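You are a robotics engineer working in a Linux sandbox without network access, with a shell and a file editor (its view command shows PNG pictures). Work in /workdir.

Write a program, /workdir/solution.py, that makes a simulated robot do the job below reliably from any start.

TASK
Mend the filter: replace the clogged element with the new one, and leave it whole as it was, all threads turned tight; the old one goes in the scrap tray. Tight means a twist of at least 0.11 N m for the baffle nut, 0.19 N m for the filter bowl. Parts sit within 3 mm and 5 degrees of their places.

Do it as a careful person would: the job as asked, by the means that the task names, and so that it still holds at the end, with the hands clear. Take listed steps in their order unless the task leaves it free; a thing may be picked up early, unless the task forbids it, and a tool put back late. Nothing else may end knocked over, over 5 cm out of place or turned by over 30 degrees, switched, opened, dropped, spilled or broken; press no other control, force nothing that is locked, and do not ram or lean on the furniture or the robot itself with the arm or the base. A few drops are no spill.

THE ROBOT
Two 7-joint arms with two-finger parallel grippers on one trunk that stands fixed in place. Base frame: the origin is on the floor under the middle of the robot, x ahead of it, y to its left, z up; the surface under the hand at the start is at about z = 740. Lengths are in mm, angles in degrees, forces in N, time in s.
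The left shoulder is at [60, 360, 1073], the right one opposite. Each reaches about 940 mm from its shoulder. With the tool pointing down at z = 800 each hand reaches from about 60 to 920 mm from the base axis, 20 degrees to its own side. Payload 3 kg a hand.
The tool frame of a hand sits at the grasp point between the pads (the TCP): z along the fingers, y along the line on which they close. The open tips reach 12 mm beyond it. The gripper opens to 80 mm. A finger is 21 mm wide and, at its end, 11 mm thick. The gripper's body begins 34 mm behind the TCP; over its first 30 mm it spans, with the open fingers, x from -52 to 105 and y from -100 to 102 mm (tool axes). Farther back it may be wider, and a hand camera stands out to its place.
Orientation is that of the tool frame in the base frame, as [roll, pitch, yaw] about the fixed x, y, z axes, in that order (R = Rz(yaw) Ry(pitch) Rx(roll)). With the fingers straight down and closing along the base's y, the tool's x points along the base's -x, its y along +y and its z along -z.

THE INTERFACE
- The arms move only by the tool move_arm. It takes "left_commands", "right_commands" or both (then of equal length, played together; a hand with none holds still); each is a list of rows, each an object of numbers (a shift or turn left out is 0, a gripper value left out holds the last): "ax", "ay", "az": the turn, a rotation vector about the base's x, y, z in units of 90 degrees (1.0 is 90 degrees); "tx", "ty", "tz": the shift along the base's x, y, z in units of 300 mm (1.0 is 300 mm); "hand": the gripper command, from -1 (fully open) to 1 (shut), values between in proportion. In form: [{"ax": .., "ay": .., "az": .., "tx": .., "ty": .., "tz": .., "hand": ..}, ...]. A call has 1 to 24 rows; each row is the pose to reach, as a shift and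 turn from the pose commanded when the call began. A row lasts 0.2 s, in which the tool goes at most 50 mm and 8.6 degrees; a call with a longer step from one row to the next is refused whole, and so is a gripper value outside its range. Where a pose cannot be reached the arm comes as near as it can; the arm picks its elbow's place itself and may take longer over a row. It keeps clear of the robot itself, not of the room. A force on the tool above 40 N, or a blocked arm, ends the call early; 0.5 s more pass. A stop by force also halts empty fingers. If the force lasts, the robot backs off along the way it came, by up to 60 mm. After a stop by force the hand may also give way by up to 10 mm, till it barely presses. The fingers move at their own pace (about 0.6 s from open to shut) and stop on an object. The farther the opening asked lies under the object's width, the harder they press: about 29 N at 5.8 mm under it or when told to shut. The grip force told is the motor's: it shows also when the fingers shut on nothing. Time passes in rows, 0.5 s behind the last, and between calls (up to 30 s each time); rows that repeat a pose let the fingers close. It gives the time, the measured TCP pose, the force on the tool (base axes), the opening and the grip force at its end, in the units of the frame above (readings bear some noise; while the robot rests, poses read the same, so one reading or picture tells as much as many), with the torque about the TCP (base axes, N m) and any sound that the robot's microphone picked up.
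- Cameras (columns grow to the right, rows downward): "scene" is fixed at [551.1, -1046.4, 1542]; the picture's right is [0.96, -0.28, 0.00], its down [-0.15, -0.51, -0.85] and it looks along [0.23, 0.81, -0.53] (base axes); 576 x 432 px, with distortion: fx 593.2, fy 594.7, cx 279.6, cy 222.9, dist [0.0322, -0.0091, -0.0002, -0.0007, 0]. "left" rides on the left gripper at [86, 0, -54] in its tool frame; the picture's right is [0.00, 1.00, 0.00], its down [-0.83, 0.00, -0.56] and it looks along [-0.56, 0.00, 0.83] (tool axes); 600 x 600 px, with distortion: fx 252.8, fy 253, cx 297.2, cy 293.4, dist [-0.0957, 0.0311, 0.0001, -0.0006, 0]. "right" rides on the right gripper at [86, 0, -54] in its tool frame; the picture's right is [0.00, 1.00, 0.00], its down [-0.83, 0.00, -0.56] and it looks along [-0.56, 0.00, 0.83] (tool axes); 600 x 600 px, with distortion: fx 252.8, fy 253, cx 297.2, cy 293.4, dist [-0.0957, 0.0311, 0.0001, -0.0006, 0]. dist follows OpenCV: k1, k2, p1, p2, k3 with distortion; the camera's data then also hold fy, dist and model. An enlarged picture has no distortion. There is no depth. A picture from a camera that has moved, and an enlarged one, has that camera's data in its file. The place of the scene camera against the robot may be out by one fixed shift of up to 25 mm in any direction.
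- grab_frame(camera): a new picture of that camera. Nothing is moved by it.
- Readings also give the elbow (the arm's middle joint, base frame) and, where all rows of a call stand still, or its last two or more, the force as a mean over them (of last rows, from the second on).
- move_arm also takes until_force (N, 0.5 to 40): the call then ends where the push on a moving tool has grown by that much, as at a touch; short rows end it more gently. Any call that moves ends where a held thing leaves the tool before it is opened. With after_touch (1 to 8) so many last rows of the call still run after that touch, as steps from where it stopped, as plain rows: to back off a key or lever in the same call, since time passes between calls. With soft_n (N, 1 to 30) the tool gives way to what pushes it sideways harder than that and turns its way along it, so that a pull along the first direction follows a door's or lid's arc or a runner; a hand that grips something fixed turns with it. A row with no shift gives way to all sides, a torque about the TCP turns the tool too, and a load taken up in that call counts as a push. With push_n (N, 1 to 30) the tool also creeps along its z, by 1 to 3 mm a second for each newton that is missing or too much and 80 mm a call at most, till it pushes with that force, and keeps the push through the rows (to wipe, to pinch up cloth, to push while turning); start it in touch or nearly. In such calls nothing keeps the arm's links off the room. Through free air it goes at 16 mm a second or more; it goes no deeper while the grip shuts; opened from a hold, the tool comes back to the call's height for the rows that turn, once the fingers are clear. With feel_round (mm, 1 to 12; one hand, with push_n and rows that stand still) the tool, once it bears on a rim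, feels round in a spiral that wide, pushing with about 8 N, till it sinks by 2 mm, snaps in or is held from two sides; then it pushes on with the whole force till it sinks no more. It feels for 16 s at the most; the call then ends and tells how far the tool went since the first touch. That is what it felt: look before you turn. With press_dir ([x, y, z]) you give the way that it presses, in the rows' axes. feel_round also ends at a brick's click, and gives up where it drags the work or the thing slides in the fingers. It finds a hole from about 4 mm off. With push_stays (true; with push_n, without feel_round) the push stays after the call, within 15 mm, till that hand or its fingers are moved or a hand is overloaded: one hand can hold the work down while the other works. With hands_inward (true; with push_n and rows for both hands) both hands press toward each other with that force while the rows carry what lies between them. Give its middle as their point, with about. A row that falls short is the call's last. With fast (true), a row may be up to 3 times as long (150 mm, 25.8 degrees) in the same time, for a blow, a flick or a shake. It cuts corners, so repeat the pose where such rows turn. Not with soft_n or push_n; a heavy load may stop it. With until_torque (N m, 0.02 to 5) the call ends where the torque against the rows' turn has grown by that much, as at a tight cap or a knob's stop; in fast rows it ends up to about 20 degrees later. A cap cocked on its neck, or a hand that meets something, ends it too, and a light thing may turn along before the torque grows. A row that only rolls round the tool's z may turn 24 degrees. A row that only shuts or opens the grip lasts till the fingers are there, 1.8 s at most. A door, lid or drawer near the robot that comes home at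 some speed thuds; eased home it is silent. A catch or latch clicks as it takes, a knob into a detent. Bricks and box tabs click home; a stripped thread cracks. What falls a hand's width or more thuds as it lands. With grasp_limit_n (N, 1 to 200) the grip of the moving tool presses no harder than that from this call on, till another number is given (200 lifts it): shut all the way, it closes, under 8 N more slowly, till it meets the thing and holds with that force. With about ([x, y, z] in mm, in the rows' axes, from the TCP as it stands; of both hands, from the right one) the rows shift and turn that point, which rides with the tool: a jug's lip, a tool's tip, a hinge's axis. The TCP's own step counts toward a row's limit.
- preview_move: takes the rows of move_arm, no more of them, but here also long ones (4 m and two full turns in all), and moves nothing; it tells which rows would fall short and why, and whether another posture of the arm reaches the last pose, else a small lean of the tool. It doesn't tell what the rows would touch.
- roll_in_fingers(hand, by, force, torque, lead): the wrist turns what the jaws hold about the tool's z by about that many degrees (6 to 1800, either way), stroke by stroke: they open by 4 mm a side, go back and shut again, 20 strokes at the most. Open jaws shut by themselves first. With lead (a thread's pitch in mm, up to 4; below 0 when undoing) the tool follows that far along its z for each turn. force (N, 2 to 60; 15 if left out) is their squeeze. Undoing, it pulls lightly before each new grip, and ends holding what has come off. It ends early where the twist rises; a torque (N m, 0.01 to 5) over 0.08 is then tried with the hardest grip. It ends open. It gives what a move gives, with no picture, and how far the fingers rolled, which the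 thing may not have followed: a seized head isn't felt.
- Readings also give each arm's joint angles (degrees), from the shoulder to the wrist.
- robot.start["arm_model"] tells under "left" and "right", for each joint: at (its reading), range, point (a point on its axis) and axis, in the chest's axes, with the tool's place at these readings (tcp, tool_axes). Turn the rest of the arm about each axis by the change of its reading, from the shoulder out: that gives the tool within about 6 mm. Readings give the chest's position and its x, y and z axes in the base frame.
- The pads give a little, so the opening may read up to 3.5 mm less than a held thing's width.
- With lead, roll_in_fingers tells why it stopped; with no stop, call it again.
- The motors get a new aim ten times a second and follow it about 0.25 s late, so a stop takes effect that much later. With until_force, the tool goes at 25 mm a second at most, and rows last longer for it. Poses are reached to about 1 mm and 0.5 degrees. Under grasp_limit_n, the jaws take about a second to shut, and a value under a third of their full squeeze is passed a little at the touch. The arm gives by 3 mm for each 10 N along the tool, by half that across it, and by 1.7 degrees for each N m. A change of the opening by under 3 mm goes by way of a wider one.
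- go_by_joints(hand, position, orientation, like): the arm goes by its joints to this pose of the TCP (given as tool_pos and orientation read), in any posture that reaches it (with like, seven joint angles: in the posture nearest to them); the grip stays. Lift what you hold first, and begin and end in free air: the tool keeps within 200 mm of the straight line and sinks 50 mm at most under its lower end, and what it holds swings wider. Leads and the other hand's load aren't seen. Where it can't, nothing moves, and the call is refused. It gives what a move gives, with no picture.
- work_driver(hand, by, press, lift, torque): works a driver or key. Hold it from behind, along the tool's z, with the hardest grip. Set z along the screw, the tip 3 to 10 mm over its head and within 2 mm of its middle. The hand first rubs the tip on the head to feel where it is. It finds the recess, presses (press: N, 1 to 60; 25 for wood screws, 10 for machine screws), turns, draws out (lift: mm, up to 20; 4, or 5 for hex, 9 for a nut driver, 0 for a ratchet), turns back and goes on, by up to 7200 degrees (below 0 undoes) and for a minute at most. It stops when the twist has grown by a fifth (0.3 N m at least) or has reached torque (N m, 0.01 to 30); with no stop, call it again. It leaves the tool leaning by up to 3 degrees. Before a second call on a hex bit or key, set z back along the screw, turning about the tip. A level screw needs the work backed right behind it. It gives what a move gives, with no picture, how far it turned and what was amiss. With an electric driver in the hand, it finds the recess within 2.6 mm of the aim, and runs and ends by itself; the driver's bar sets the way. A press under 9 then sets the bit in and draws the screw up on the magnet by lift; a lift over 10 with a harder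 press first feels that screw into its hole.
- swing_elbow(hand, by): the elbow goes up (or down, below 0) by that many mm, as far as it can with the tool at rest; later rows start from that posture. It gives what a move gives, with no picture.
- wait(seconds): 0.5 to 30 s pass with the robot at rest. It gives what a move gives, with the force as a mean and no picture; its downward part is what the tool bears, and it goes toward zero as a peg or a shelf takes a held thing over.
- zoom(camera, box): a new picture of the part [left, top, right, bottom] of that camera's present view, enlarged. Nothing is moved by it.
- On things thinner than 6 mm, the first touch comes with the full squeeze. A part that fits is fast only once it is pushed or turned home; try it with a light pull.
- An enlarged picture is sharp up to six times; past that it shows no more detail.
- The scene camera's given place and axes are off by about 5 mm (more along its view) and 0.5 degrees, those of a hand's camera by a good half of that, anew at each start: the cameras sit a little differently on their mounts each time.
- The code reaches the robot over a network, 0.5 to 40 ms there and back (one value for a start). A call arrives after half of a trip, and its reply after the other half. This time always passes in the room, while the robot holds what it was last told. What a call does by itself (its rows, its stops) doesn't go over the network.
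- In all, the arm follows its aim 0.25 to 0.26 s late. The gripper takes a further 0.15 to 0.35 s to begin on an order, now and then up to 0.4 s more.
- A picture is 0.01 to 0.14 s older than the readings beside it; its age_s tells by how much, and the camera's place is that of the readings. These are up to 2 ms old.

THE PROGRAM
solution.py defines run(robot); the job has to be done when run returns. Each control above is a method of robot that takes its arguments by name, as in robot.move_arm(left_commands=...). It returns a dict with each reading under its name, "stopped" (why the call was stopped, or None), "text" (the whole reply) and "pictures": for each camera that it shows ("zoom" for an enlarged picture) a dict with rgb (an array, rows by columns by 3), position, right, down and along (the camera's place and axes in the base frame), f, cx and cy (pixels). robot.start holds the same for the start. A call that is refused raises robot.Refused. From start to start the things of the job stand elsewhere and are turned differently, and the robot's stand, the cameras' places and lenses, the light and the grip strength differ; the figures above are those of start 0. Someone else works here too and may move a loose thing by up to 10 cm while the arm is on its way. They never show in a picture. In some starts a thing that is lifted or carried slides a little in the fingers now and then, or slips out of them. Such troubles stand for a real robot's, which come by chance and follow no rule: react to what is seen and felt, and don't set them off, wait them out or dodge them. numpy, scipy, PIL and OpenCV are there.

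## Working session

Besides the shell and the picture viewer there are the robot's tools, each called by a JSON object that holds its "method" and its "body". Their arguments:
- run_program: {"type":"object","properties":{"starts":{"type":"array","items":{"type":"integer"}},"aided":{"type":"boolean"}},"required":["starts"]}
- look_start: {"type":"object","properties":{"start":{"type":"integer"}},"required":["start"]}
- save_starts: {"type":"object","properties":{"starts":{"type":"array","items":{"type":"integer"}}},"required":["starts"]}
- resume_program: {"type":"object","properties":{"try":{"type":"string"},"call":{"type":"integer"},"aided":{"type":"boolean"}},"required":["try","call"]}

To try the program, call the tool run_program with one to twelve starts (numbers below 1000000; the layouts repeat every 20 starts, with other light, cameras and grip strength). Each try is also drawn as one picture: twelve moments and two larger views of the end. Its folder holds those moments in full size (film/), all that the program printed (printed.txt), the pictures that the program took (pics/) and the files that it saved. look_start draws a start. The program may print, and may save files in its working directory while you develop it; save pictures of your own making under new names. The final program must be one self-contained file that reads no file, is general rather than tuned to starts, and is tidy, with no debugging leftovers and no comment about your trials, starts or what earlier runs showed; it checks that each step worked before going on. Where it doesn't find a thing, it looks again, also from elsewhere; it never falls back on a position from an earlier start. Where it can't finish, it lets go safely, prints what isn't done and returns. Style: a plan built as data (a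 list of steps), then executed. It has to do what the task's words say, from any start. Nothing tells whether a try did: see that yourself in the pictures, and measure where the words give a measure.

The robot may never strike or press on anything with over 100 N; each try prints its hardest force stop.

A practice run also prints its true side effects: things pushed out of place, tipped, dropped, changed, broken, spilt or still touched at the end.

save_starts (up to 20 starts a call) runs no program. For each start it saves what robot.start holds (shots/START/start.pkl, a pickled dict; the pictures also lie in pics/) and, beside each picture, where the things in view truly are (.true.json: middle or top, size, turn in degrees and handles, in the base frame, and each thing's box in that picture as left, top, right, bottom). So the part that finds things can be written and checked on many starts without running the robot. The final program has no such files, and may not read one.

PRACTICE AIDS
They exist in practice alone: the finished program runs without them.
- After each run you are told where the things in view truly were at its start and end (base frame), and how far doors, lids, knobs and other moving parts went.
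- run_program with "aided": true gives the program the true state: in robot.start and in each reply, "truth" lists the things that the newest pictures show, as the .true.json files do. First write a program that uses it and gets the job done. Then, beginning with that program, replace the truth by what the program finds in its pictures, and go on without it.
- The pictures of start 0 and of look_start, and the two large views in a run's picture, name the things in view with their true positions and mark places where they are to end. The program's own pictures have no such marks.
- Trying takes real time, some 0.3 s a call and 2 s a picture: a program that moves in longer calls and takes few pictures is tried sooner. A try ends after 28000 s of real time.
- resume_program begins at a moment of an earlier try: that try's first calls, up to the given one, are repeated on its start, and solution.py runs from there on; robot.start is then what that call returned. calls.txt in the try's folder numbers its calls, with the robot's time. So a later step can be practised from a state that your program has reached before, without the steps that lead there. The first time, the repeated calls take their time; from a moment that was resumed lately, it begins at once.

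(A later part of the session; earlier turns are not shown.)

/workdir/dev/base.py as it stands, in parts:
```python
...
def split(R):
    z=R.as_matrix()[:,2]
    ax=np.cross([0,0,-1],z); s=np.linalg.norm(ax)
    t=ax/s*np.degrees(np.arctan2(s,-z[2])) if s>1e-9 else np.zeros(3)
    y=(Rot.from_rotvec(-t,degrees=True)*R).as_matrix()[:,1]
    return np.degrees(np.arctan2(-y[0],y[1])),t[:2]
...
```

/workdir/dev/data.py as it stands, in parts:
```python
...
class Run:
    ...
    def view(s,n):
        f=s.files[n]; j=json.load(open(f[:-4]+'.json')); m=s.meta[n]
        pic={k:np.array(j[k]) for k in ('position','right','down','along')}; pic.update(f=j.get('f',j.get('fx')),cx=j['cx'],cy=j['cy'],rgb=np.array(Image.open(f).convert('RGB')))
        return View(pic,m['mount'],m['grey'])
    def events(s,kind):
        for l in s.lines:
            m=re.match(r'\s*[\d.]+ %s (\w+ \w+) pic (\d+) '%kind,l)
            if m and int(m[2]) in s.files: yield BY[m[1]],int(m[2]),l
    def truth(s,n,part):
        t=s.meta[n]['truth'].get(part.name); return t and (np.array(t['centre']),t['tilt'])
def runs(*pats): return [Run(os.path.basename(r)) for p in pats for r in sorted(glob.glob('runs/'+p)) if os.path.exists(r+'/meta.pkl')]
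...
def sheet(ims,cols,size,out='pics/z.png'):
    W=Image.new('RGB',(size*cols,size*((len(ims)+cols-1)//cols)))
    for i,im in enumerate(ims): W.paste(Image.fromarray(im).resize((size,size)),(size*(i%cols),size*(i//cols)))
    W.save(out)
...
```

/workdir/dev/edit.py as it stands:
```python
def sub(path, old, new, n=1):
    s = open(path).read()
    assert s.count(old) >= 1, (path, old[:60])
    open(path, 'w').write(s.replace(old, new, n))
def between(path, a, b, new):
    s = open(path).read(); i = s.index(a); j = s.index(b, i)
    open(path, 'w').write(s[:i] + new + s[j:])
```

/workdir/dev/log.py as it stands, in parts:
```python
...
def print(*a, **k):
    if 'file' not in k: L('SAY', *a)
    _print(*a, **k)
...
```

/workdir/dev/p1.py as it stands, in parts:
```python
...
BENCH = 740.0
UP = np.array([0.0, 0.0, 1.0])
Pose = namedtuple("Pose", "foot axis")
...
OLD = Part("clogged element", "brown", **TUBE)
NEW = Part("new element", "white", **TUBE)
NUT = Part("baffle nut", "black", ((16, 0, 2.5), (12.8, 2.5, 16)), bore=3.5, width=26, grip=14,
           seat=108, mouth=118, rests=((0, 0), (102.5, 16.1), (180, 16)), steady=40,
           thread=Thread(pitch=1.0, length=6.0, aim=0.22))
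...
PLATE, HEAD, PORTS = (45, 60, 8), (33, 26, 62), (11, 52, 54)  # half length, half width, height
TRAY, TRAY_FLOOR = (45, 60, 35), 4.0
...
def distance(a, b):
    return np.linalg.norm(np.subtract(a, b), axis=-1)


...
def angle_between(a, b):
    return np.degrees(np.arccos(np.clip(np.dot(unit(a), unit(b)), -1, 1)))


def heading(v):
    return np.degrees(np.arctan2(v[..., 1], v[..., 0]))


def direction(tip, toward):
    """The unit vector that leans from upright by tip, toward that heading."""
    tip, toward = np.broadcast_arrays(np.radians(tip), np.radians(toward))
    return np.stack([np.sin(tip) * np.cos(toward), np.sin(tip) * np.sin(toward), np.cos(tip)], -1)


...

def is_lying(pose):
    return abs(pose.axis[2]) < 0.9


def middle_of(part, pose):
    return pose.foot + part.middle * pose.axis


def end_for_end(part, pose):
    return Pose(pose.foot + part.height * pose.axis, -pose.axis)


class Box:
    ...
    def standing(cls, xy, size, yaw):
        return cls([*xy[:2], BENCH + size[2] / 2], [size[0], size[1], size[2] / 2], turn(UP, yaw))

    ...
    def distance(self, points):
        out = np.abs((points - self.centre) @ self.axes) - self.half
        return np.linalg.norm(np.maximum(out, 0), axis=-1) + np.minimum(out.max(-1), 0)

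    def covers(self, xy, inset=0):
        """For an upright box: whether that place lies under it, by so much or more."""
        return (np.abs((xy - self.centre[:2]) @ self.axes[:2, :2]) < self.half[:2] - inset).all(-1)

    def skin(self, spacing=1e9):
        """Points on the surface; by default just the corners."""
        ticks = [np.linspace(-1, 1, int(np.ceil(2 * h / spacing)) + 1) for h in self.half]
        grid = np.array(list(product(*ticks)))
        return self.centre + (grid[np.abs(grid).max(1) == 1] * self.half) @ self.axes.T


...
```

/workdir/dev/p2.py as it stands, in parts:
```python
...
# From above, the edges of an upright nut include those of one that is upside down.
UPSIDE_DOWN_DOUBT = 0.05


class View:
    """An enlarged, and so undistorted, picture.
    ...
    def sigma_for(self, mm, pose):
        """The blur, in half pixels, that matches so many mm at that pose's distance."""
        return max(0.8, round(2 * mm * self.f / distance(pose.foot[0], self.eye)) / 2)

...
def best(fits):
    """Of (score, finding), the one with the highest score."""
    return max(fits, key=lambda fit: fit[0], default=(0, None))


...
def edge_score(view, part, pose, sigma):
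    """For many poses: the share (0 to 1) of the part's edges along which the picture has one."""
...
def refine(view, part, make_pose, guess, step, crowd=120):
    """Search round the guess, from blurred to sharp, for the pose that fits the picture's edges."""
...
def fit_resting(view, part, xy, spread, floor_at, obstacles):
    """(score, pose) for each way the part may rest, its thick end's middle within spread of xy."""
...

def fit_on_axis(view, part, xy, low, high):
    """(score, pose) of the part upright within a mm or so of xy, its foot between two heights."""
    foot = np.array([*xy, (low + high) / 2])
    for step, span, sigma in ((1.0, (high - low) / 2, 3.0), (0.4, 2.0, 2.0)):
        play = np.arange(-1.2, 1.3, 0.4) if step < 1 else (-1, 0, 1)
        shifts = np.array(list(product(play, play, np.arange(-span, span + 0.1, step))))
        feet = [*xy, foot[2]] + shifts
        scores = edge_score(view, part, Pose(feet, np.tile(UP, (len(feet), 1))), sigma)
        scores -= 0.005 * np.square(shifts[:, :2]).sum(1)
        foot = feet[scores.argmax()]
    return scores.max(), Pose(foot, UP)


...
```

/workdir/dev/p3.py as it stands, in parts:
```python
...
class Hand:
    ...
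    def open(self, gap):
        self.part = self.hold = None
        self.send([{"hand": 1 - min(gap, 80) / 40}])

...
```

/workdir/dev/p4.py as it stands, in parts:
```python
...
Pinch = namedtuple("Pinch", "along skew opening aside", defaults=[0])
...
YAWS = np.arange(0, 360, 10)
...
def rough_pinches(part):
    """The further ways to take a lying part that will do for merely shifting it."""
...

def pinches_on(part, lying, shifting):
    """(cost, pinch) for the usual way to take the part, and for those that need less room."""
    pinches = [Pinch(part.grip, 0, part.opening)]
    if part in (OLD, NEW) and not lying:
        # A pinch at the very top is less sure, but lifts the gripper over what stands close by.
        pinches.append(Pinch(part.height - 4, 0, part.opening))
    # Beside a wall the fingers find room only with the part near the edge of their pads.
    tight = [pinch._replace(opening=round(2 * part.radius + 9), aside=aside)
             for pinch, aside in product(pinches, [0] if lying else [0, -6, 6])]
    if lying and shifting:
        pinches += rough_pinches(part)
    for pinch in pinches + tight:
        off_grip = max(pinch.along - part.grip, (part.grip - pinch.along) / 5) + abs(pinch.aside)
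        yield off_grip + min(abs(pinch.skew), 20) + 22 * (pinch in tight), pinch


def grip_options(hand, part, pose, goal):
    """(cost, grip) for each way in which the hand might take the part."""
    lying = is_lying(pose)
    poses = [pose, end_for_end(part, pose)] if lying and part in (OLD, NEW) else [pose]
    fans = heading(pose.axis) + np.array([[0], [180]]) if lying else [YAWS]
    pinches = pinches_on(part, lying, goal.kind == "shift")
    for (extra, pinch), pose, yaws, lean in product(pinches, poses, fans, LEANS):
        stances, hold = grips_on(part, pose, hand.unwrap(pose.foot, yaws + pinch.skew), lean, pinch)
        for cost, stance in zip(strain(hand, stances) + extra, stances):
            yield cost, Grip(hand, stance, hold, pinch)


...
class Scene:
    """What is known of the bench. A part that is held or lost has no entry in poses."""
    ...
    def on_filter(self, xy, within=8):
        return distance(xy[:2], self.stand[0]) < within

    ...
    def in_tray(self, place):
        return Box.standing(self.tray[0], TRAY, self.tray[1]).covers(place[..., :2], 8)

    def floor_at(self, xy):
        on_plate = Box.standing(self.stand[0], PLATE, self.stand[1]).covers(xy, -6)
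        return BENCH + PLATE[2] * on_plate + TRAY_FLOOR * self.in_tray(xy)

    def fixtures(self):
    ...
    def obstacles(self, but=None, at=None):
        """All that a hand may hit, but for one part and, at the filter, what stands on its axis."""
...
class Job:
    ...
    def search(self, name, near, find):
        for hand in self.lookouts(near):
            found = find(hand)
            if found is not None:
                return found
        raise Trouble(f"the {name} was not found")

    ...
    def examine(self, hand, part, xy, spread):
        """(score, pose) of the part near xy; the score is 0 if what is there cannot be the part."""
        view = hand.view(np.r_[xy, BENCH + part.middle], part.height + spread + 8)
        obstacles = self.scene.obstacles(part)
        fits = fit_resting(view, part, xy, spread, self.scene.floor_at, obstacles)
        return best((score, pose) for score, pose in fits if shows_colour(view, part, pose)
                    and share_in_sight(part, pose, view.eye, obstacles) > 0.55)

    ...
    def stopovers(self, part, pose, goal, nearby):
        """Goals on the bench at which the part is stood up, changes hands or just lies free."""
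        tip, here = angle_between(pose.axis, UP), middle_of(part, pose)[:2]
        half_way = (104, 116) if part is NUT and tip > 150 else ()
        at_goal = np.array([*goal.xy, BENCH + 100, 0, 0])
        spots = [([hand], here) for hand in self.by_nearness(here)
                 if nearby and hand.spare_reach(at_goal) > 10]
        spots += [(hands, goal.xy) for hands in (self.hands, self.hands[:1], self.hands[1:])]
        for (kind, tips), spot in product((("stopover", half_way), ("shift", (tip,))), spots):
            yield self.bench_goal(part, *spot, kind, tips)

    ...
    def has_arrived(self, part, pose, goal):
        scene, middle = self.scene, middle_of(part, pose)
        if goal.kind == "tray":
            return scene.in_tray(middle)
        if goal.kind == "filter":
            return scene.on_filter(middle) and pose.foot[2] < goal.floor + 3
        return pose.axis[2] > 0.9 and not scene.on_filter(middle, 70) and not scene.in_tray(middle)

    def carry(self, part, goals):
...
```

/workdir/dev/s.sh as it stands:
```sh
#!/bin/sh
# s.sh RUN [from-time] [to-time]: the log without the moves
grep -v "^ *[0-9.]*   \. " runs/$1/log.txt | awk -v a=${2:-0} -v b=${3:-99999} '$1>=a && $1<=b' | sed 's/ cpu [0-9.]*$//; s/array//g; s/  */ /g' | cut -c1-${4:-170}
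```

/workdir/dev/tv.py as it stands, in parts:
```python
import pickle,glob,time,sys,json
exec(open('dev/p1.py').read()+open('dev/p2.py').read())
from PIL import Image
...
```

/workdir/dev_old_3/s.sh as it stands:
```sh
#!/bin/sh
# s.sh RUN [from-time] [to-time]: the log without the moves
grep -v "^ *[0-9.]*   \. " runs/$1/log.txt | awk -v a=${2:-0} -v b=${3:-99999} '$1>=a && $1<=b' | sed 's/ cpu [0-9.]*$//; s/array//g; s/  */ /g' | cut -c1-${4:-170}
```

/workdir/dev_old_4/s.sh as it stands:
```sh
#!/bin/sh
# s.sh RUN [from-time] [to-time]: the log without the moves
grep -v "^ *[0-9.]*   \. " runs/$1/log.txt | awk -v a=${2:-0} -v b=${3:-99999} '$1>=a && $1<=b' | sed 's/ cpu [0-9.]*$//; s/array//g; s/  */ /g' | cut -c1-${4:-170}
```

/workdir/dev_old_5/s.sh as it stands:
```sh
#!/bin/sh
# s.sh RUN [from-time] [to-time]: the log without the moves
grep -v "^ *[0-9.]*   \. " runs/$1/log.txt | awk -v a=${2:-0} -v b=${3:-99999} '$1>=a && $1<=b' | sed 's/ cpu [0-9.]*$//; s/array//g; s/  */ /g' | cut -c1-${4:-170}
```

```bash
cd /workdir; dev/s.sh 032_start347 0 9999 210 | grep -n -i "nut\|SAY\|DROP" | head -70
```

```text
12: 74.9 DROPS [np.str_('baffle nut'), np.str_('baffle nut'), np.str_('clogged element'), np.str_('new element'), np.str_('baffle nut')]
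13: 77.2 SAY set the filter bowl aside: the filter bowl slipped out of the fingers
22: 135.9 STEP unscrew the baffle nut
23: 145.8 height_on_filter baffle nut pic 84 0.73 rise 1.40 (([765., 0., 856.]), 0)
25: 230.8 STEP set the baffle nut aside
26: 238.9 FORCED DROP baffle nut [720.5 15.8 844. ] [-44.8 14.6]
27: 241.2 SAY set the baffle nut aside: the baffle nut slipped out of the fingers
28: 243.3 examine baffle nut pic 134 0.49 at [713.9 6.2 748. ] tip 180 err [ 0.9 0.2 -6. ] truetilt 25
29: 243.3 examine baffle nut pic 135 0.34 at [829.6 161.6 754.4] tip 102 err [116.6 155.6 0.4] truetilt 25
30: 243.3 examine baffle nut pic 136 0.00 [674. 40.]
31: 243.3 height_on_filter baffle nut pic 137 0.00 rise 10.00 (([713., 6., 754.]), 25)
32: 243.3 examine baffle nut pic 139 0.56 at [710.2 14.8 754.4] tip 102 err [-2.8 8.8 0.4] truetilt 25
33: 243.3 examine baffle nut pic 140 0.39 at [ 773.3 -119.5 754.4] tip 102 err [ 60.3 -125.5 0.4] truetilt 25
34: 243.3 examine baffle nut pic 141 0.38 at [762.8 278.1 754.4] tip 102 err [ 49.8 272.1 0.4] truetilt 25
37: 277.9 examine baffle nut pic 145 0.50 at [715.3 6.1 756. ] tip 0 err [2.3 0.1 2. ] truetilt 25
40: 299.1 examine baffle nut pic 149 0.51 at [714.9 5.6 756. ] tip 0 err [ 1.9 -0.4 2. ] truetilt 25
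41: 302.9 examine baffle nut pic 151 0.55 at [714.3 4.8 762.4] tip 102 err [ 1.3 -1.2 8.4] truetilt 25
44: 320.0 examine baffle nut pic 155 0.51 at [715.1 5.5 756. ] tip 0 err [ 2.1 -0.5 2. ] truetilt 25
47: 344.8 examine baffle nut pic 159 0.57 at [714.3 4.1 762.4] tip 102 err [ 1.3 -1.9 8.4] truetilt 25
51: 379.9 examine baffle nut pic 170 0.54 at [714.3 5.3 762.4] tip 102 err [ 1.3 -0.7 8.4] truetilt 25
52: 384.2 examine baffle nut pic 172 0.48 at [714.4 6.8 756. ] tip 0 err [1.4 0.8 2. ] truetilt 25
55: 415.9 examine baffle nut pic 177 0.59 at [714.3 3.6 762.4] tip 102 err [ 1.3 -2.4 8.4] truetilt 25
58: 438.6 examine baffle nut pic 182 0.52 at [714.3 6.3 762.4] tip 102 err [1.3 0.3 8.4] truetilt 25
59: 442.5 examine baffle nut pic 184 0.47 at [714.5 5.5 756. ] tip 0 err [ 1.5 -0.5 2. ] truetilt 25
62: 473.0 examine baffle nut pic 189 0.61 at [714.4 5.6 762.4] tip 102 err [ 1.4 -0.4 8.4] truetilt 25
63: 473.0 SAY set the baffle nut aside: the baffle nut could not be brought to its place
66: 499.4 examine baffle nut pic 197 0.50 at [714.6 7.1 762.4] tip 102 err [1.6 1.1 8.4] truetilt 25
67: 503.7 examine baffle nut pic 199 0.47 at [716. 6. 756.] tip 0 err [ 3. -0. 2.] truetilt 25
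70: 533.0 examine baffle nut pic 203 0.47 at [714.3 6.5 748. ] tip 180 err [ 1.3 0.5 -6. ] truetilt 25
81: 628.0 examine baffle nut pic 228 0.61 at [713.6 6.5 748. ] tip 0 err [ 0.6 0.5 -6. ] truetilt 25
86: 671.5 examine baffle nut pic 234 0.59 at [709.8 6.4 748. ] tip 0 err [-3.2 0.4 -6. ] truetilt 25
87: 676.4 examine baffle nut pic 236 0.57 at [716.2 7.1 756. ] tip 0 err [3.2 1.1 2. ] truetilt 25
92: 720.4 examine baffle nut pic 243 0.56 at [716. 6.2 756. ] tip 0 err [3. 0.2 2. ] truetilt 25
94: 741.7 examine baffle nut pic 255 0.75 at [ 671.3 -110.9 748. ] tip 0 err [-0.7 1.1 0. ] truetilt 0
98: 776.5 FORCED DROP clogged element [746.1 249.1 804. ] [-19.1 247.9]
99: 778.7 SAY put the clogged element in the scrap tray: the clogged element slipped out of the fingers
113: 845.4 FORCED DROP new element [729.6 -62.5 832. ] [-35.6 -63.6]
114: 847.5 SAY put the new element on the stem: the new element slipped out of the fingers
127: 899.0 STEP put the baffle nut on
130: 904.7 examine baffle nut pic 357 0.69 at [ 672.8 -111.3 748. ] tip 0 err [0.8 0.7 0. ] truetilt 0
131: 909.3 examine baffle nut pic 359 0.71 at [ 673.1 -111.3 748. ] tip 0 err [1.1 0.7 0. ] truetilt 0
132: 925.5 FORCED DROP baffle nut [733. -56. 836.] [-32.2 -57.1]
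133: 927.6 SAY put the baffle nut on: the baffle nut slipped out of the fingers
134: 931.0 examine baffle nut pic 374 0.64 at [732.1 -55.7 756. ] tip 0 err [1.1 0.3 0. ] truetilt 0
135: 931.0 examine baffle nut pic 375 0.00 [804. 148.]
136: 931.0 height_on_filter baffle nut pic 376 0.00 rise 8.00 (([731., -56., 756.]), 0)
147:1004.0 examine baffle nut pic 399 0.62 at [732.3 -54.9 756. ] tip 0 err [1.3 1.1 0. ] truetilt 0
148:1008.4 examine baffle nut pic 401 0.61 at [732.1 -55.3 756. ] tip 0 err [1.1 0.7 0. ] truetilt 0
150:1034.3 height_on_filter baffle nut pic 421 0.74 rise 7.20 (([765., 0., 862.]), 0)
152:1039.9 SAY The filter is mended.
```

```bash
cd /workdir; cat > /tmp/a.py <<'E'
exec(open('/workdir/dev/data.py').read())
ims=[]
for run,ns in (('032_start358',(113,118,123,128,139,155)),('032_start347',(134,139,145,151,170,172))):
    r=Run(run)
    for n in ns: ims.append(r.view(n).picture['rgb'])
sheet(ims,4,330)
E
OMP_NUM_THREADS=1 timeout 120 python3 /tmp/a.py
```

```text
(no output)
```

View /workdir/pics/z.png

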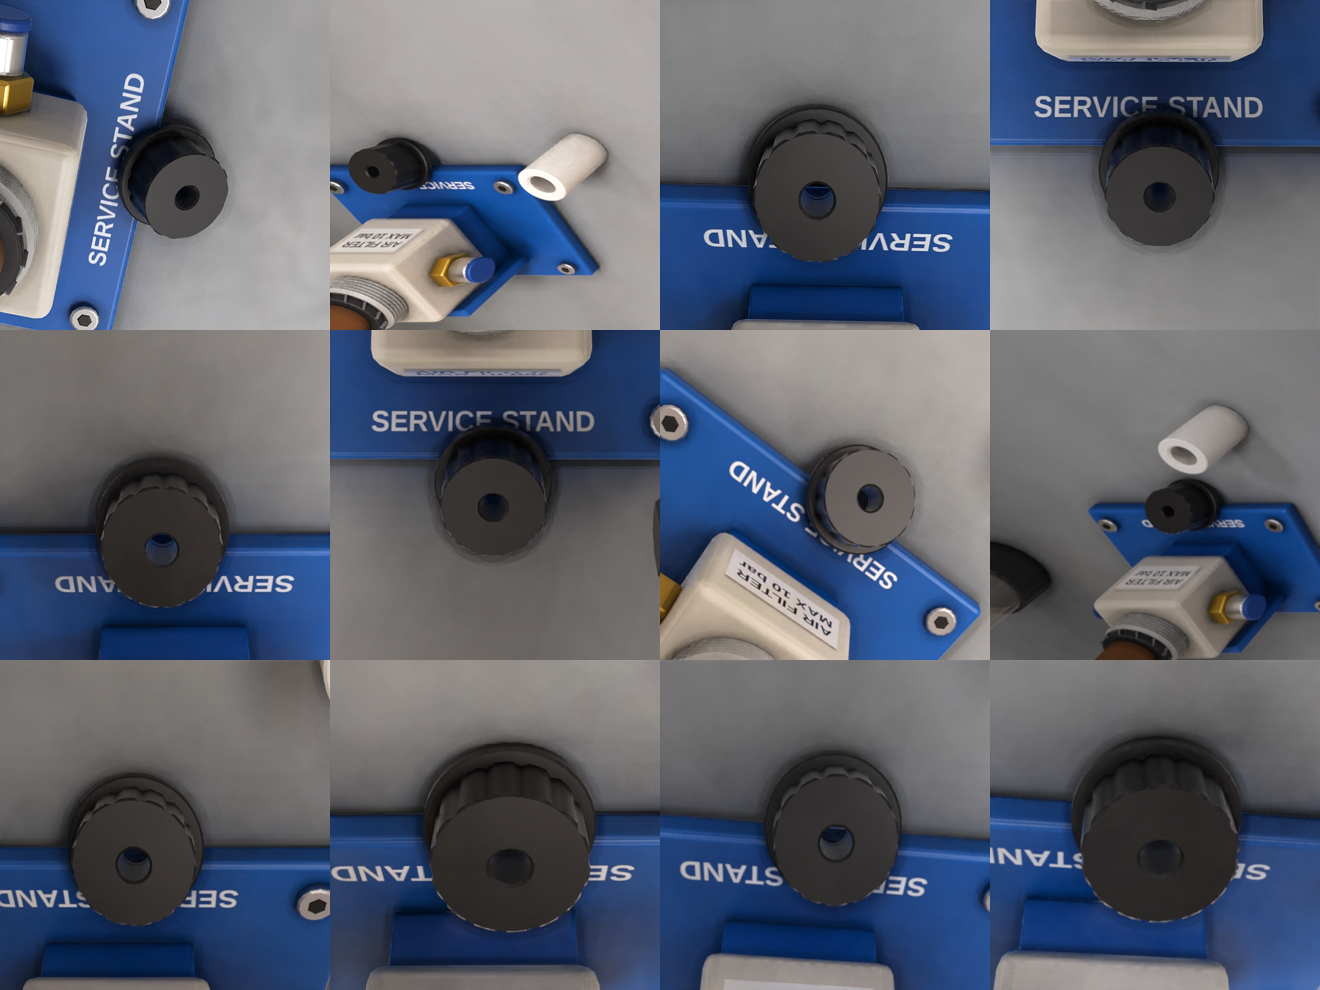

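```bash
cd /workdir; mkdir -p dev_old_6 && cp dev/p[1-4].py dev_old_6/; cat > /tmp/e.py <<'E'
import sys; sys.path.insert(0,'/workdir/dev')
from edit import *
sub('dev/p1.py','''def is_lying(pose):
    return abs(pose.axis[2]) < 0.9
''','''def is_tipped(pose):
    return abs(pose.axis[2]) < 0.98
''')
sub('dev/p1.py','''    def skin(self, spacing=1e9):
        """Points on the surface; by default just the corners."""''','''    def offset(self, xy, inset=0):
        """For an upright box: the way to that place from the nearest one that it covers."""
        local, half = (xy - self.centre[:2]) @ self.axes[:2, :2], self.half[:2] - inset
        return (local - local.clip(-half, half)) @ self.axes[:2, :2].T

    def skin(self, spacing=1e9):
        """Points on the surface; by default just the corners."""''')
sub('dev/p2.py','''def fit_on_axis(''','''def fit_propped(view, part, xy, spread, plate):
    """(score, pose) for a flat part near xy, either way up, with one side on the plate's edge."""
    ticks, inset = np.arange(-spread, spread + 1, 1.5), 3
    grid = np.array(list(product(xy[0] + ticks, xy[1] + ticks, [0])))
    out = np.linalg.norm(plate.offset(grid[:, :2], inset), axis=-1) - inset
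    for flipped, radius in ((False, part.drums[0][0]), (True, part.drums[-1][0])):
        def make_pose(rows):
            away = plate.offset(rows[:, :2], inset)
            slope = PLATE[2] / (radius + np.linalg.norm(away, axis=-1).clip(0, radius) - inset)
            axis = direction(np.degrees(np.arcsin(slope)), heading(away) + rows[:, 2])
            pose = Pose(np.c_[rows[:, :2], BENCH + radius * slope], axis)
            return end_for_end(part, pose) if flipped else pose

        guesses = grid[(out > 1 - inset) & (out < radius - inset)]
        if len(guesses):
            poses = make_pose(guesses)
            scores = edge_score(view, part, poses, view.sigma_for(0.75, poses))
            score, pose = refine(view, part, make_pose, guesses[scores.argmax()], 1.5)
            yield score - UPSIDE_DOWN_DOUBT * flipped, pose


def fit_on_axis(''')
E
python3 /tmp/e.py; sed -i 's/is_lying(/is_tipped(/' dev/p4.py; grep -n "is_tipped\|is_lying" dev/*.py
cat > /tmp/b.py <<'E'
exec(open('/workdir/dev/data.py').read())
import time
rows=[]
for r in runs('03[0-2]_*','029_*'):
    st=[l for l in r.lines if 'measure_stand' in l]
    if not st: continue
    c=np.array([float(x) for x in re.findall(r'\[(.*?)\]',st[0])[1].split()])
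    sv=[l for l in r.lines if ' survey ' in l][0]
    s=Scene(); s.stand=(c,0); s.tray=(c+[40,220],0)
    for part,n,l in r.events('examine'):
        t=r.truth(n,part)
        if part is not NUT or not t: continue
        m=re.search(r' at \[(.*?)\]',l)
        if not m: continue
        at=np.array([float(x) for x in m[1].split()])
        plate=Box.standing(c,PLATE,0)
        if distance(at[:2],t[0][:2])>12 or np.linalg.norm(plate.offset(t[0][:2]))>26 or plate.covers(t[0][:2],20): continue
        v=r.view(n); obs=s.obstacles(part)
        a=best(fit_resting(v,part,at[:2],9,s.floor_at,obs)); t0=time.time()
        b=best(fit_propped(v,part,at[:2],12,plate)); dt=time.time()-t0
        f=lambda x:'%.2f tip %3.0f err %s'%(x[0],angle_between(x[1].axis,UP),middle_of(part,x[1])-t[0]) if x[1] else '-'
        print(r.run,n,'true',t[0]-[*c,740],t[1],'| rest',f(a),'| prop',f(b),'PROP' if b[0]>a[0] else '','%.2f'%dt,flush=True)
E
OMP_NUM_THREADS=1 timeout 400 python3 /tmp/b.py
```

```text
dev/p1.py:137:def is_tipped(pose):
dev/p4.py:94:    lying = is_tipped(pose)
dev/p4.py:425:        if is_tipped(pose):
dev/x4.py:12:            if t[0] < 135 and is_lying(pose) or pose.axis[2] < -0.9: break
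031_start317 110 true [-62.1 -45.4   8. ] 0 | rest 0.66 tip   0 err [-0.5 -0.9  0. ] | prop 0.58 tip  16 err [ 0.3 -0.2  4.1]  0.40
031_start323 130 true [-65.8  47.8   8. ] 0 | rest 0.68 tip   0 err [-0.3 -0.8  0. ] | prop 0.52 tip  20 err [10.7 -8.3  5. ]  0.37
031_start323 254 true [-65.8  47.8   8. ] 0 | rest 0.62 tip   0 err [-0.9 -0.8  0. ] | prop 0.48 tip  16 err [-0.2 -2.9  4.1]  0.35
031_start323 256 true [-65.8  47.8   8. ] 0 | rest 0.70 tip   0 err [-0.4 -0.8  0. ] | prop 0.43 tip  16 err [ 3.4 -2.1  4.1]  0.33
031_start323 272 true [-42.8 -21.2  16. ] 0 | rest 0.64 tip   0 err [-0.2 -1.5  0. ] | prop 0.34 tip  37 err [-4.1 -2.1  0.1]  0.22
031_start323 279 true [-42.8 -21.2  16. ] 0 | rest 0.62 tip   0 err [-0.3 -1.1  0. ] | prop 0.55 tip  33 err [-5.3 -2.1 -0.6]  0.39
031_start323 281 true [-42.8 -21.2  16. ] 0 | rest 0.60 tip   0 err [-1.8 -1.1  0. ] | prop 0.54 tip  38 err [-3.9 -0.8  0.1]  0.29
031_start324 106 true [-63.9   2.    8. ] 0 | rest 0.68 tip   0 err [ 0.9 -1.4  0. ] | prop 0.56 tip  16 err [ 0.1 -0.3  4.1]  0.38
031_start324 113 true [-63.9   2.    8. ] 0 | rest 0.70 tip   0 err [ 1.4 -1.2  0. ] | prop 0.62 tip  16 err [-0.7 -2.   4.1]  0.35
031_start324 115 true [-63.9   2.    8. ] 0 | rest 0.65 tip   0 err [ 0.8 -0.9  0. ] | prop 0.62 tip  16 err [-0.8 -1.8  4.1]  0.38
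031_start327 356 true [-53.1 -53.2  13. ] 22 | rest 0.51 tip 180 err [-0.1 -0.5 -5. ] | prop 0.71 tip  21 err [-0.7  0.5  0.3] PROP 0.38
031_start327 360 true [-53.1 -53.2  13. ] 22 | rest 0.52 tip 102 err [-2.3  3.   1.4] | prop 0.70 tip  20 err [-1.8  1.8  0. ] PROP 0.38
031_start327 364 true [-53.1 -53.2  13. ] 22 | rest 0.57 tip 180 err [-1.2 -0.1 -5. ] | prop 0.73 tip  21 err [-0.7 -0.1  0.3] PROP 0.35
031_start327 372 true [-53.1 -53.2  13. ] 22 | rest 0.65 tip   0 err [-4.5  0.1 -5. ] | prop 0.73 tip  21 err [-1.4  0.   0.1] PROP 0.25
031_start327 377 true [-53.1 -53.2  13. ] 22 | rest 0.57 tip 180 err [ 0.3  0.6 -5. ] | prop 0.70 tip  22 err [-0.4  0.3  0.4] PROP 0.25
031_start327 381 true [-53.1 -53.2  13. ] 22 | rest 0.57 tip   0 err [-5.   0.4 -5. ] | prop 0.73 tip  21 err [-1.5  0.1  0.1] PROP 0.37
031_start327 385 true [-53.1 -53.2  13. ] 22 | rest 0.53 tip   0 err [-3.2  0.5 -5. ] | prop 0.67 tip  22 err [-0.5 -0.1  0.4] PROP 0.23
032_start324 109 true [-64.8   0.9   8. ] 0 | rest 0.67 tip   0 err [ 1.2 -1.8  0. ] | prop 0.56 tip  16 err [ 0.2 -0.7  4.1]  0.33
032_start324 116 true [-64.8   0.9   8. ] 0 | rest 0.69 tip   0 err [ 1.7 -1.6  0. ] | prop 0.57 tip  16 err [ 1.1 -1.6  4.1]  0.29
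032_start324 118 true [-64.8   0.9   8. ] 0 | rest 0.65 tip   0 err [ 1.3 -1.1  0. ] | prop 0.61 tip  16 err [-0.6 -1.7  4.1]  0.34
032_start330 104 true [-28.8 -83.6   8. ] 0 | rest 0.66 tip   0 err [-0.6 -0.9  0. ] | prop 0.36 tip  16 err [5.6 7.7 4.1]  0.11
032_start330 311 true [-28.8 -83.6   8. ] 0 | rest 0.65 tip   0 err [-0.6 -1.4  0. ] | prop -  0.00
032_start330 313 true [-28.8 -83.6   8. ] 0 | rest 0.71 tip   0 err [-0.7 -1.   0. ] | prop -  0.00
032_start347 134 true [-52.3   4.9  14. ] 25 | rest 0.49 tip 180 err [ 1.  0. -6.] | prop 0.72 tip  24 err [ 0.1  0.9 -0.3] PROP 0.30
032_start347 139 true [-52.3   4.9  14. ] 25 | rest 0.56 tip 102 err [-2.7  8.8  0.4] | prop 0.66 tip  19 err [-4.   7.6 -1.2] PROP 0.27
032_start347 145 true [-52.3   4.9  14. ] 25 | rest 0.52 tip 180 err [ 1.1 -0.7 -6. ] | prop 0.74 tip  25 err [ 1. -0.  0.] PROP 0.36
032_start347 149 true [-52.3   4.9  14. ] 25 | rest 0.50 tip 102 err [ 1.3 -1.2  8.4] | prop 0.71 tip  25 err [ 0.8 -0.2 -0.1] PROP 0.40
032_start347 151 true [-52.3   4.9  14. ] 25 | rest 0.54 tip 102 err [ 1.3 -3.8  8.4] | prop 0.67 tip  24 err [ 0.6 -0.7 -0.1] PROP 0.39
032_start347 155 true [-52.3   4.9  14. ] 25 | rest 0.50 tip   0 err [ 1.3 -0.9  2. ] | prop 0.74 tip  25 err [ 0.7 -0.5 -0.1] PROP 0.40
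032_start347 159 true [-52.3   4.9  14. ] 25 | rest 0.55 tip 180 err [ 1.2 -1.1 -6. ] | prop 0.72 tip  25 err [ 0.7  0.  -0.1] PROP 0.37
032_start347 170 true [-52.3   4.9  14. ] 25 | rest 0.53 tip 102 err [ 1.3 -0.6  8.4] | prop 0.70 tip  25 err [1.  0.2 0. ] PROP 0.41
032_start347 172 true [-52.3   4.9  14. ] 25 | rest 0.48 tip   0 err [1.4 0.8 2. ] | prop 0.64 tip  24 err [ 0.7  0.4 -0.1] PROP 0.42
032_start347 177 true [-52.3   4.9  14. ] 25 | rest 0.57 tip 180 err [ 1.2 -0.2 -6. ] | prop 0.72 tip  25 err [ 0.8 -0.2 -0.1] PROP 0.40
032_start347 182 true [-52.3   4.9  14. ] 25 | rest 0.54 tip 180 err [ 1.2  0.3 -6. ] | prop 0.71 tip  25 err [ 0.9  0.4 -0. ] PROP 0.41
032_start347 184 true [-52.3   4.9  14. ] 25 | rest 0.47 tip 180 err [ 1.3  1.4 -6. ] | prop 0.68 tip  25 err [1.2 0.4 0.1] PROP 0.31
032_start347 189 true [-52.3   4.9  14. ] 25 | rest 0.61 tip 102 err [ 1.4 -0.4  8.4] | prop 0.73 tip  25 err [ 0.7 -0.  -0.1] PROP 0.44
032_start347 197 true [-52.3   4.9  14. ] 25 | rest 0.53 tip 102 err [ 1.5 -0.9  8.4] | prop 0.74 tip  25 err [ 0.9  0.4 -0. ] PROP 0.37
032_start347 199 true [-52.3   4.9  14. ] 25 | rest 0.46 tip 180 err [ 1.2 -0.4 -6. ] | prop 0.67 tip  25 err [1.  0.1 0. ] PROP 0.31
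032_start347 203 true [-52.3   4.9  14. ] 25 | rest 0.49 tip 102 err [ 1.5 -1.9  8.4] | prop 0.70 tip  25 err [1.  0.1 0. ] PROP 0.24
032_start347 228 true [-52.3   4.9  14. ] 25 | rest 0.61 tip   0 err [ 0.6  0.5 -6. ] | prop 0.72 tip  23 err [-0.2  0.6 -0.4] PROP 0.42
032_start347 234 true [-52.3   4.9  14. ] 25 | rest 0.59 tip   0 err [3.9 0.6 2. ] | prop 0.70 tip  24 err [ 0.4  0.4 -0.2] PROP 0.42
032_start347 236 true [-52.3   4.9  14. ] 25 | rest 0.57 tip   0 err [3.6 1.  2. ] | prop 0.68 tip  24 err [ 0.2  0.4 -0.2] PROP 0.41
032_start347 243 true [-52.3   4.9  14. ] 25 | rest 0.56 tip   0 err [3.  0.1 2. ] | prop 0.72 tip  23 err [-0.5  0.4 -0.4] PROP 0.40
032_start347 374 true [-34.3 -57.1  16. ] 0 | rest 0.64 tip   0 err [1.  0.3 0. ] | prop 0.42 tip  30 err [ 1.2 -0.2 -1.1]  0.54
032_start347 399 true [-34.3 -57.1  16. ] 0 | rest 0.68 tip   0 err [1.3 1.6 0. ] | prop 0.55 tip  33 err [-2.  -5.8 -0.6]  0.44
032_start347 401 true [-34.3 -57.1  16. ] 0 | rest 0.72 tip   0 err [1.6 1.9 0. ] | prop 0.46 tip  38 err [-0.8 -4.6  0.1]  0.49
032_start352 110 true [-44.5  19.7  16. ] 0 | rest 0.66 tip   0 err [ 1.1 -0.1  0. ] | prop 0.43 tip  38 err [-1.7  1.4  0.1]  0.47
032_start352 137 true [-44.5  19.7  16. ] 0 | rest 0.62 tip   0 err [1.7 0.1 0. ] | prop 0.59 tip  33 err [-3.4  0.3 -0.5]  0.48
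032_start352 139 true [-44.5  19.7  16. ] 0 | rest 0.69 tip   0 err [ 1.9 -0.2  0. ] | prop 0.52 tip 130 err [-4.   1.9 -1. ]  0.36
032_start352 297 true [-45.5  25.7  16. ] 0 | rest 0.66 tip   0 err [1.6 0.1 0. ] | prop 0.45 tip  38 err [-1.4  0.3  0.1]  0.39
032_start352 304 true [-45.5  25.7  16. ] 0 | rest 0.63 tip   0 err [2.2 0.2 0. ] | prop 0.61 tip  33 err [-2.3  2.1 -0.5]  0.36
032_start352 306 true [-45.5  25.7  16. ] 0 | rest 0.66 tip   0 err [2.5 0.1 0. ] | prop 0.56 tip  38 err [-1.4 -0.1  0.1]  0.38
032_start353 108 true [-65.4 -60.6   8. ] 0 | rest 0.64 tip   0 err [ 0.5 -0.5  0. ] | prop 0.57 tip  16 err [ 2.5 -0.8  4.1]  0.36
032_start353 130 true [-65.4 -60.6   8. ] 0 | rest 0.68 tip   0 err [ 0.4 -0.2  0. ] | prop 0.54 tip  16 err [5.2 1.2 4.1]  0.21
032_start358 113 true [-53.5  -3.1  13. ] 23 | rest 0.50 tip 102 err [ 7.  -9.1  9.4] | prop 0.63 tip  22 err [0.5 0.6 0.5] PROP 0.24
032_start358 118 true [-53.5  -3.1  13. ] 23 | rest 0.60 tip 102 err [0.3 3.1 1.4] | prop 0.69 tip  22 err [0.  2.2 0.4] PROP 0.37
032_start358 123 true [-53.5  -3.1  13. ] 23 | rest 0.56 tip 180 err [ 1.4  0.6 -5. ] | prop 0.73 tip  22 err [0.2 0.7 0.4] PROP 0.40
032_start358 128 true [-53.5  -3.1  13. ] 23 | rest 0.60 tip   0 err [-3.7  1.  -5. ] | prop 0.70 tip  21 err [-0.6  1.   0.2] PROP 0.40
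032_start358 139 true [-53.5  -3.1  13. ] 23 | rest 0.52 tip 180 err [ 1.  1. -5.] | prop 0.66 tip  23 err [0.7 0.8 0.5] PROP 0.39
032_start358 145 true [-53.5  -3.1  13. ] 23 | rest 0.59 tip   0 err [-3.6  1.  -5. ] | prop 0.71 tip  21 err [-0.3  0.9  0.3] PROP 0.40
032_start358 150 true [-53.5  -3.1  13. ] 23 | rest 0.55 tip 180 err [ 1.5  0.8 -5. ] | prop 0.74 tip  22 err [0.3 0.9 0.4] PROP 0.35
032_start358 155 true [-53.5  -3.1  13. ] 23 | rest 0.62 tip   0 err [ 6.5 -2.   3. ] | prop 0.64 tip  21 err [-0.3  0.3  0.2] PROP 0.36
032_start358 160 true [-53.5  -3.1  13. ] 23 | rest 0.58 tip 180 err [ 0.9  1.  -5. ] | prop 0.71 tip  22 err [0.1 0.6 0.4] PROP 0.25
032_start358 198 true [-53.5  -3.1  13. ] 23 | rest 0.51 tip 180 err [ 1.5  2.  -5. ] | prop 0.66 tip  23 err [0.7 0.9 0.6] PROP 0.40
032_start358 203 true [-53.5  -3.1  13. ] 23 | rest 0.61 tip   0 err [-3.4  1.2 -5. ] | prop 0.70 tip  21 err [-0.5  0.8  0.2] PROP 0.37
032_start358 208 true [-53.5  -3.1  13. ] 23 | rest 0.51 tip 180 err [ 1.5  1.1 -5. ] | prop 0.68 tip  23 err [0.7 1.1 0.6] PROP 0.24
032_start358 240 true [-53.5  -3.1  13. ] 23 | rest 0.60 tip   0 err [ 7.1 -1.4  3. ] | prop 0.61 tip  23 err [0.6 1.6 0.5] PROP 0.25
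032_start358 272 true [-53.5  -3.1  13. ] 23 | rest 0.59 tip 102 err [-0.3  1.8  1.4] | prop 0.68 tip  21 err [-0.5  0.7  0.3] PROP 0.36
032_start358 276 true [-53.5  -3.1  13. ] 23 | rest 0.65 tip 180 err [-0.9 -0.2 -5. ] | prop 0.80 tip  23 err [ 0.6 -0.   0.5] PROP 0.28
032_start366 109 true [-43.7  -5.8  16. ] 0 | rest 0.67 tip   0 err [-0.7  1.6  0. ] | prop 0.42 tip  37 err [-3.2  0.6  0.1]  0.34
032_start366 116 true [-43.7  -5.8  16. ] 0 | rest 0.64 tip   0 err [0.1 1.5 0. ] | prop 0.61 tip  38 err [-3.2  1.1  0.1]  0.41
032_start366 118 true [-43.7  -5.8  16. ] 0 | rest 0.59 tip   0 err [-1.5  1.4  0. ] | prop 0.52 tip  37 err [-3.4  0.6 -0. ]  0.56
032_start366 133 true [-42.7   1.2  16. ] 0 | rest 0.58 tip   0 err [0.1 1.3 0. ] | prop 0.45 tip  28 err [-6.9  2.6 -1.4]  0.38
032_start366 138 true [-42.7   1.2  16. ] 0 | rest 0.65 tip   0 err [-1.8 -3.8  0. ] | prop 0.58 tip  34 err [-3.8 -2.9 -0.4]  0.40
032_start366 143 true [-42.7   1.2  16. ] 0 | rest 0.65 tip   0 err [-0.2  1.7  0. ] | prop 0.61 tip  38 err [-4.2  0.7  0.1]  0.38
032_start366 145 true [-42.7   1.2  16. ] 0 | rest 0.59 tip   0 err [-1.5  1.8  0. ] | prop 0.59 tip 126 err [-5.8  0.9 -0.9] PROP 0.40
```

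```bash
cd /workdir; cat > /tmp/e.py <<'E'
import sys; sys.path.insert(0,'/workdir/dev')
from edit import *
between('dev/p2.py','def fit_propped(','def fit_on_axis(','''def fit_propped(view, part, xy, spread, plate):
    """(score, pose) for a flat part near xy, either way up, with one side on the plate's edge."""
    ticks, inset = np.arange(-spread, spread + 1, 1.5), 3
    grid = np.array(list(product(xy[0] + ticks, xy[1] + ticks, [0])))
    out = np.linalg.norm(plate.offset(grid[:, :2], inset), axis=-1) - inset
    for flipped, radius in ((False, part.drums[0][0]), (True, part.drums[-1][0])):
        def make_pose(rows):
            away = plate.offset(rows[:, :2], inset)
            rim_to_edge = radius + np.linalg.norm(away, axis=-1) - inset
            sine = np.clip(PLATE[2] / rim_to_edge, PLATE[2] / (2 * radius), 0.57)
            axis = direction(np.degrees(np.arcsin(sine)), heading(away) + rows[:, 2])
            pose = Pose(np.c_[rows[:, :2], BENCH + radius * sine], axis)
            return end_for_end(part, pose) if flipped else pose

        guesses = grid[(out > 1 - inset) & (out < radius - inset)]
        if len(guesses):
            poses = make_pose(guesses)
            scores = edge_score(view, part, poses, view.sigma_for(0.75, poses))
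            score, pose = refine(view, part, make_pose, guesses[scores.argmax()], 1.5)
            yield score - PROPPED_DOUBT - UPSIDE_DOWN_DOUBT * flipped, pose


''')
sub('dev/p2.py','''UPSIDE_DOWN_DOUBT = 0.05
''','''UPSIDE_DOWN_DOUBT = 0.05
# A nut that may be propped at any angle fits a picture more easily than one that must lie flat.
PROPPED_DOUBT = 0.02
''')
sub('dev/p4.py','''    def floor_at(self, xy):
        on_plate = Box.standing(self.stand[0], PLATE, self.stand[1]).covers(xy, -6)
        return BENCH + PLATE[2] * on_plate + TRAY_FLOOR * self.in_tray(xy)
''','''    def plate(self):
        return Box.standing(self.stand[0], PLATE, self.stand[1])

    def floor_at(self, xy):
        return BENCH + PLATE[2] * self.plate().covers(xy, -6) + TRAY_FLOOR * self.in_tray(xy)
''')
sub('dev/p4.py','''        fits = fit_resting(view, part, xy, spread, self.scene.floor_at, obstacles)
''','''        fits = list(fit_resting(view, part, xy, spread, self.scene.floor_at, obstacles))
        if part is NUT:
            fits += fit_propped(view, part, xy, spread, self.scene.plate())
''')
between('dev/p4.py','def pinches_on(','    for pinch in pinches + tight:','''def pinches_on(part, pose, shifting):
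    """(cost, pinch) for the usual way to take the part, and for those that need less room."""
    pinches, tipped = [Pinch(part.grip, 0, part.opening)], is_tipped(pose)
    if part in (OLD, NEW) and not tipped:
        # A pinch at the very top is less sure, but lifts the gripper over what stands close by.
        pinches.append(Pinch(part.height - 4, 0, part.opening))
    # Beside a wall the fingers find room only with the part near the edge of their pads.
    tight = [pinch._replace(opening=round(2 * part.radius + 9), aside=aside)
             for pinch, aside in product(pinches, [0] if tipped else [0, -6, 6])]
    if shifting and abs(pose.axis[2]) < 0.5:
        pinches += rough_pinches(part)
''')
sub('dev/p4.py','''    lying = is_tipped(pose)
    poses = [pose, end_for_end(part, pose)] if lying and part in (OLD, NEW) else [pose]
    fans = heading(pose.axis) + np.array([[0], [180]]) if lying else [YAWS]
    pinches = pinches_on(part, lying, goal.kind == "shift")
''','''    tipped = is_tipped(pose)
    poses = [pose, end_for_end(part, pose)] if tipped and part in (OLD, NEW) else [pose]
    fans = heading(pose.axis) + np.array([[0], [180]]) if tipped else [YAWS]
    pinches = pinches_on(part, pose, goal.kind == "shift")
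''')
sub('dev/p4.py','if part is NUT and tip > 150 else ()','if part is NUT and tip > 135 else ()')
sub('dev/p4.py','''        return pose.axis[2] > 0.9 and not scene.on_filter(middle, 70) and not scene.in_tray(middle)
''','''        return pose.axis[2] > 0.98 and not scene.on_filter(middle, 70) and not scene.in_tray(middle)
''')
E
python3 /tmp/e.py; cat dev/tight.py; cat dev/plan.py
```

```text
# share of tight resting places (by the stand or the tray) for which a grip exists
exec(open('/workdir/dev/plan.py').read().split("if __name__")[0])
import sys, copy
def gap_of(part,pose,obs):
    pts=np.concatenate([d.skin(4) for d in solids(part,pose)])
    return min(b.distance(pts).min() for b in obs)
def drawn(j,c,part,rng):
    s=j.scene
    for _ in range(1000):
        tip,h=part.rests[rng.integers(len(part.rests))]
        where=rng.choice(['stand','tray'],p=[.6,.4] if part is not OLD else [.4,.6])
        ctr=c if where=='stand' else s.tray[0]
        xy=ctr+direction(90,rng.uniform(0,360))[:2]*np.sqrt(rng.uniform(0,1))*(125 if part is not BOWL else 150)
        ax=direction(tip,rng.uniform(0,360))
        on=Box.standing(c,PLATE,0).covers(xy)
        def P(xy): return Pose(np.r_[xy-part.middle*ax[:2],BENCH+8*on+4*s.in_tray(xy)+h+0.01],ax)
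        obs=s.obstacles(part)
        g=gap_of(part,P(xy),obs[:] if not on else [b for b in obs if b.centre[2]>BENCH+7])
        if g<0 or g>20 and not on: continue
        if s.in_tray(xy) and part is OLD: continue
        return P(xy),where+('-on' if on else '-in' if s.in_tray(xy) else ''),tip,g
def one(a):
    i,name,k=a; part={p.name:p for p in (BOWL,NUT,OLD,NEW)}[name]
    j,c=world(i); s=j.scene; rng=np.random.default_rng([i,k,len(name)])
    s.poses={}
    if part in (NUT,BOWL): s.stack(NEW,76)
    if part is BOWL: s.stack(NUT,108)
    pose,where,tip,g=drawn(j,c,part,rng); s.poses[part]=pose
    goal=j.tray_goal() if part is OLD else j.filter_goal(part)
    t=time.process_time()
    grip,gl=j.choose_grip(part,pose,chain([goal],j.stopovers(part,pose,goal,True)))
    push=None
    if not grip and hasattr(j,'choose_push'): push=j.choose_push(part)
    return (i,name,k,where,tip,round(g),(middle_of(part,pose)[:2]-c).round(),round(heading(pose.axis)),grip and (gl.kind,tuple(grip.pinch),grip.stance[4]),push,round(time.process_time()-t,1))
if __name__=='__main__':
    from multiprocessing import Pool
    from collections import Counter
    N=int(sys.argv[1]); jobs=[(i,p.name,k) for p in (BOWL,NUT,OLD,NEW) for i in range(20) for k in range(N)]
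    with Pool(2) as P: R=P.map(one,jobs,1)
    tot=Counter((r[1],r[3],r[4]) for r in R); bad=Counter((r[1],r[3],r[4]) for r in R if not r[8]); bad2=Counter((r[1],r[3],r[4]) for r in R if not r[8] and not r[9])
    for k in sorted(tot): print(k,tot[k],'no grip',bad[k],'nor push',bad2[k])
    print(len(R),sum(bad.values()),sum(bad2.values()),'cpu mean %.1f max %.1f'%(np.mean([r[-1] for r in R]),max(r[-1] for r in R)))
    pickle.dump([r[:9]+(bool(r[9]),r[10]) for r in R],open('/tmp/tight.pkl','wb'))
import pickle,json,time,glob
exec(''.join(open(f'dev/p{i}.py').read() for i in (1,2,3,4)))
np.set_printoptions(suppress=True,precision=0,linewidth=200)
class Rb: pass
def world(i):
    r=Rb(); r.preview_move=lambda **k:{}; r.start=pickle.load(open(f'shots/{i}/start.pkl','rb')); j=Job(r); T={}
    for f in glob.glob(f'shots/{i}/**/*.true.json',recursive=True):
        d=json.load(open(f)); d=d['things'] if isinstance(d,dict) else d
        for t in d: T[t['name']]=t
    c=np.array(T['filter bowl']['centre'][:2]); s=j.scene
    j.make_way=lambda h:None
    s.stand=(c,0); s.tray=(c+[40,220],0); s.corners=(np.array([564,c[1]-640]),np.array([1140,c[1]+640]))
    ch=bench_chart(); D=[]
    for h in j.hands:
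        p=r.start['pictures'][h.name]; K=np.array([[p['f'],0,p['cx']],[0,p['f'],p['cy']],[0,0,1]]); p=dict(p,rgb=cv2.undistort(p['rgb'],K,np.array(p['dist'])))
        t,se=ch.draw(View(p),h.blinkers()); D.append((t-np.median(t[se],0),se))
    s.furniture=find_board(ch,D)
    for p in (BOWL,NUT,OLD): s.poses[p]=Pose(np.r_[c,BENCH+p.seat],UP)
    s.poses[NEW]=Pose(np.r_[T['new element']['centre'][:2],BENCH],UP)
    j.worker=min(j.hands[::-1],key=lambda h:round(np.linalg.norm(h.shoulder[:2]-c)/30))
    return j,c
def show(j,p,g):
    (h,st,hold,sk),g=j.choose_grip(p,j.scene.poses[p],chain([g],j.stopovers(p,j.scene.poses[p],g,True))); ld=landing(h,p,hold,g,j.scene.obstacles(p,g.xy))
    return '%s %s->%s %s room %.0f'%(h.name[0],st[3:],g.kind,ld[1][3:],h.clearance(st[None],hand_skin(p.opening),j.scene.obstacles(p,j.scene.poses[p].foot))[0].min())
if __name__=='__main__':
  for i in range(20):
    j,c=world(i); s=j.scene; t=time.time(); o=[]
    for p in (BOWL,NUT):
        xy=s.free_spot(p,[j.worker],c,90); s.poses[p]=Pose(np.r_[xy,BENCH],UP); o.append(xy)
    a=show(j,OLD,j.tray_goal()); s.poses.pop(OLD)
    print(i,c[1],j.worker.name[0],*o,'old',a,'new',s.poses[NEW].foot[:2],show(j,NEW,j.filter_goal(NEW)),round(time.time()-t,1))
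```

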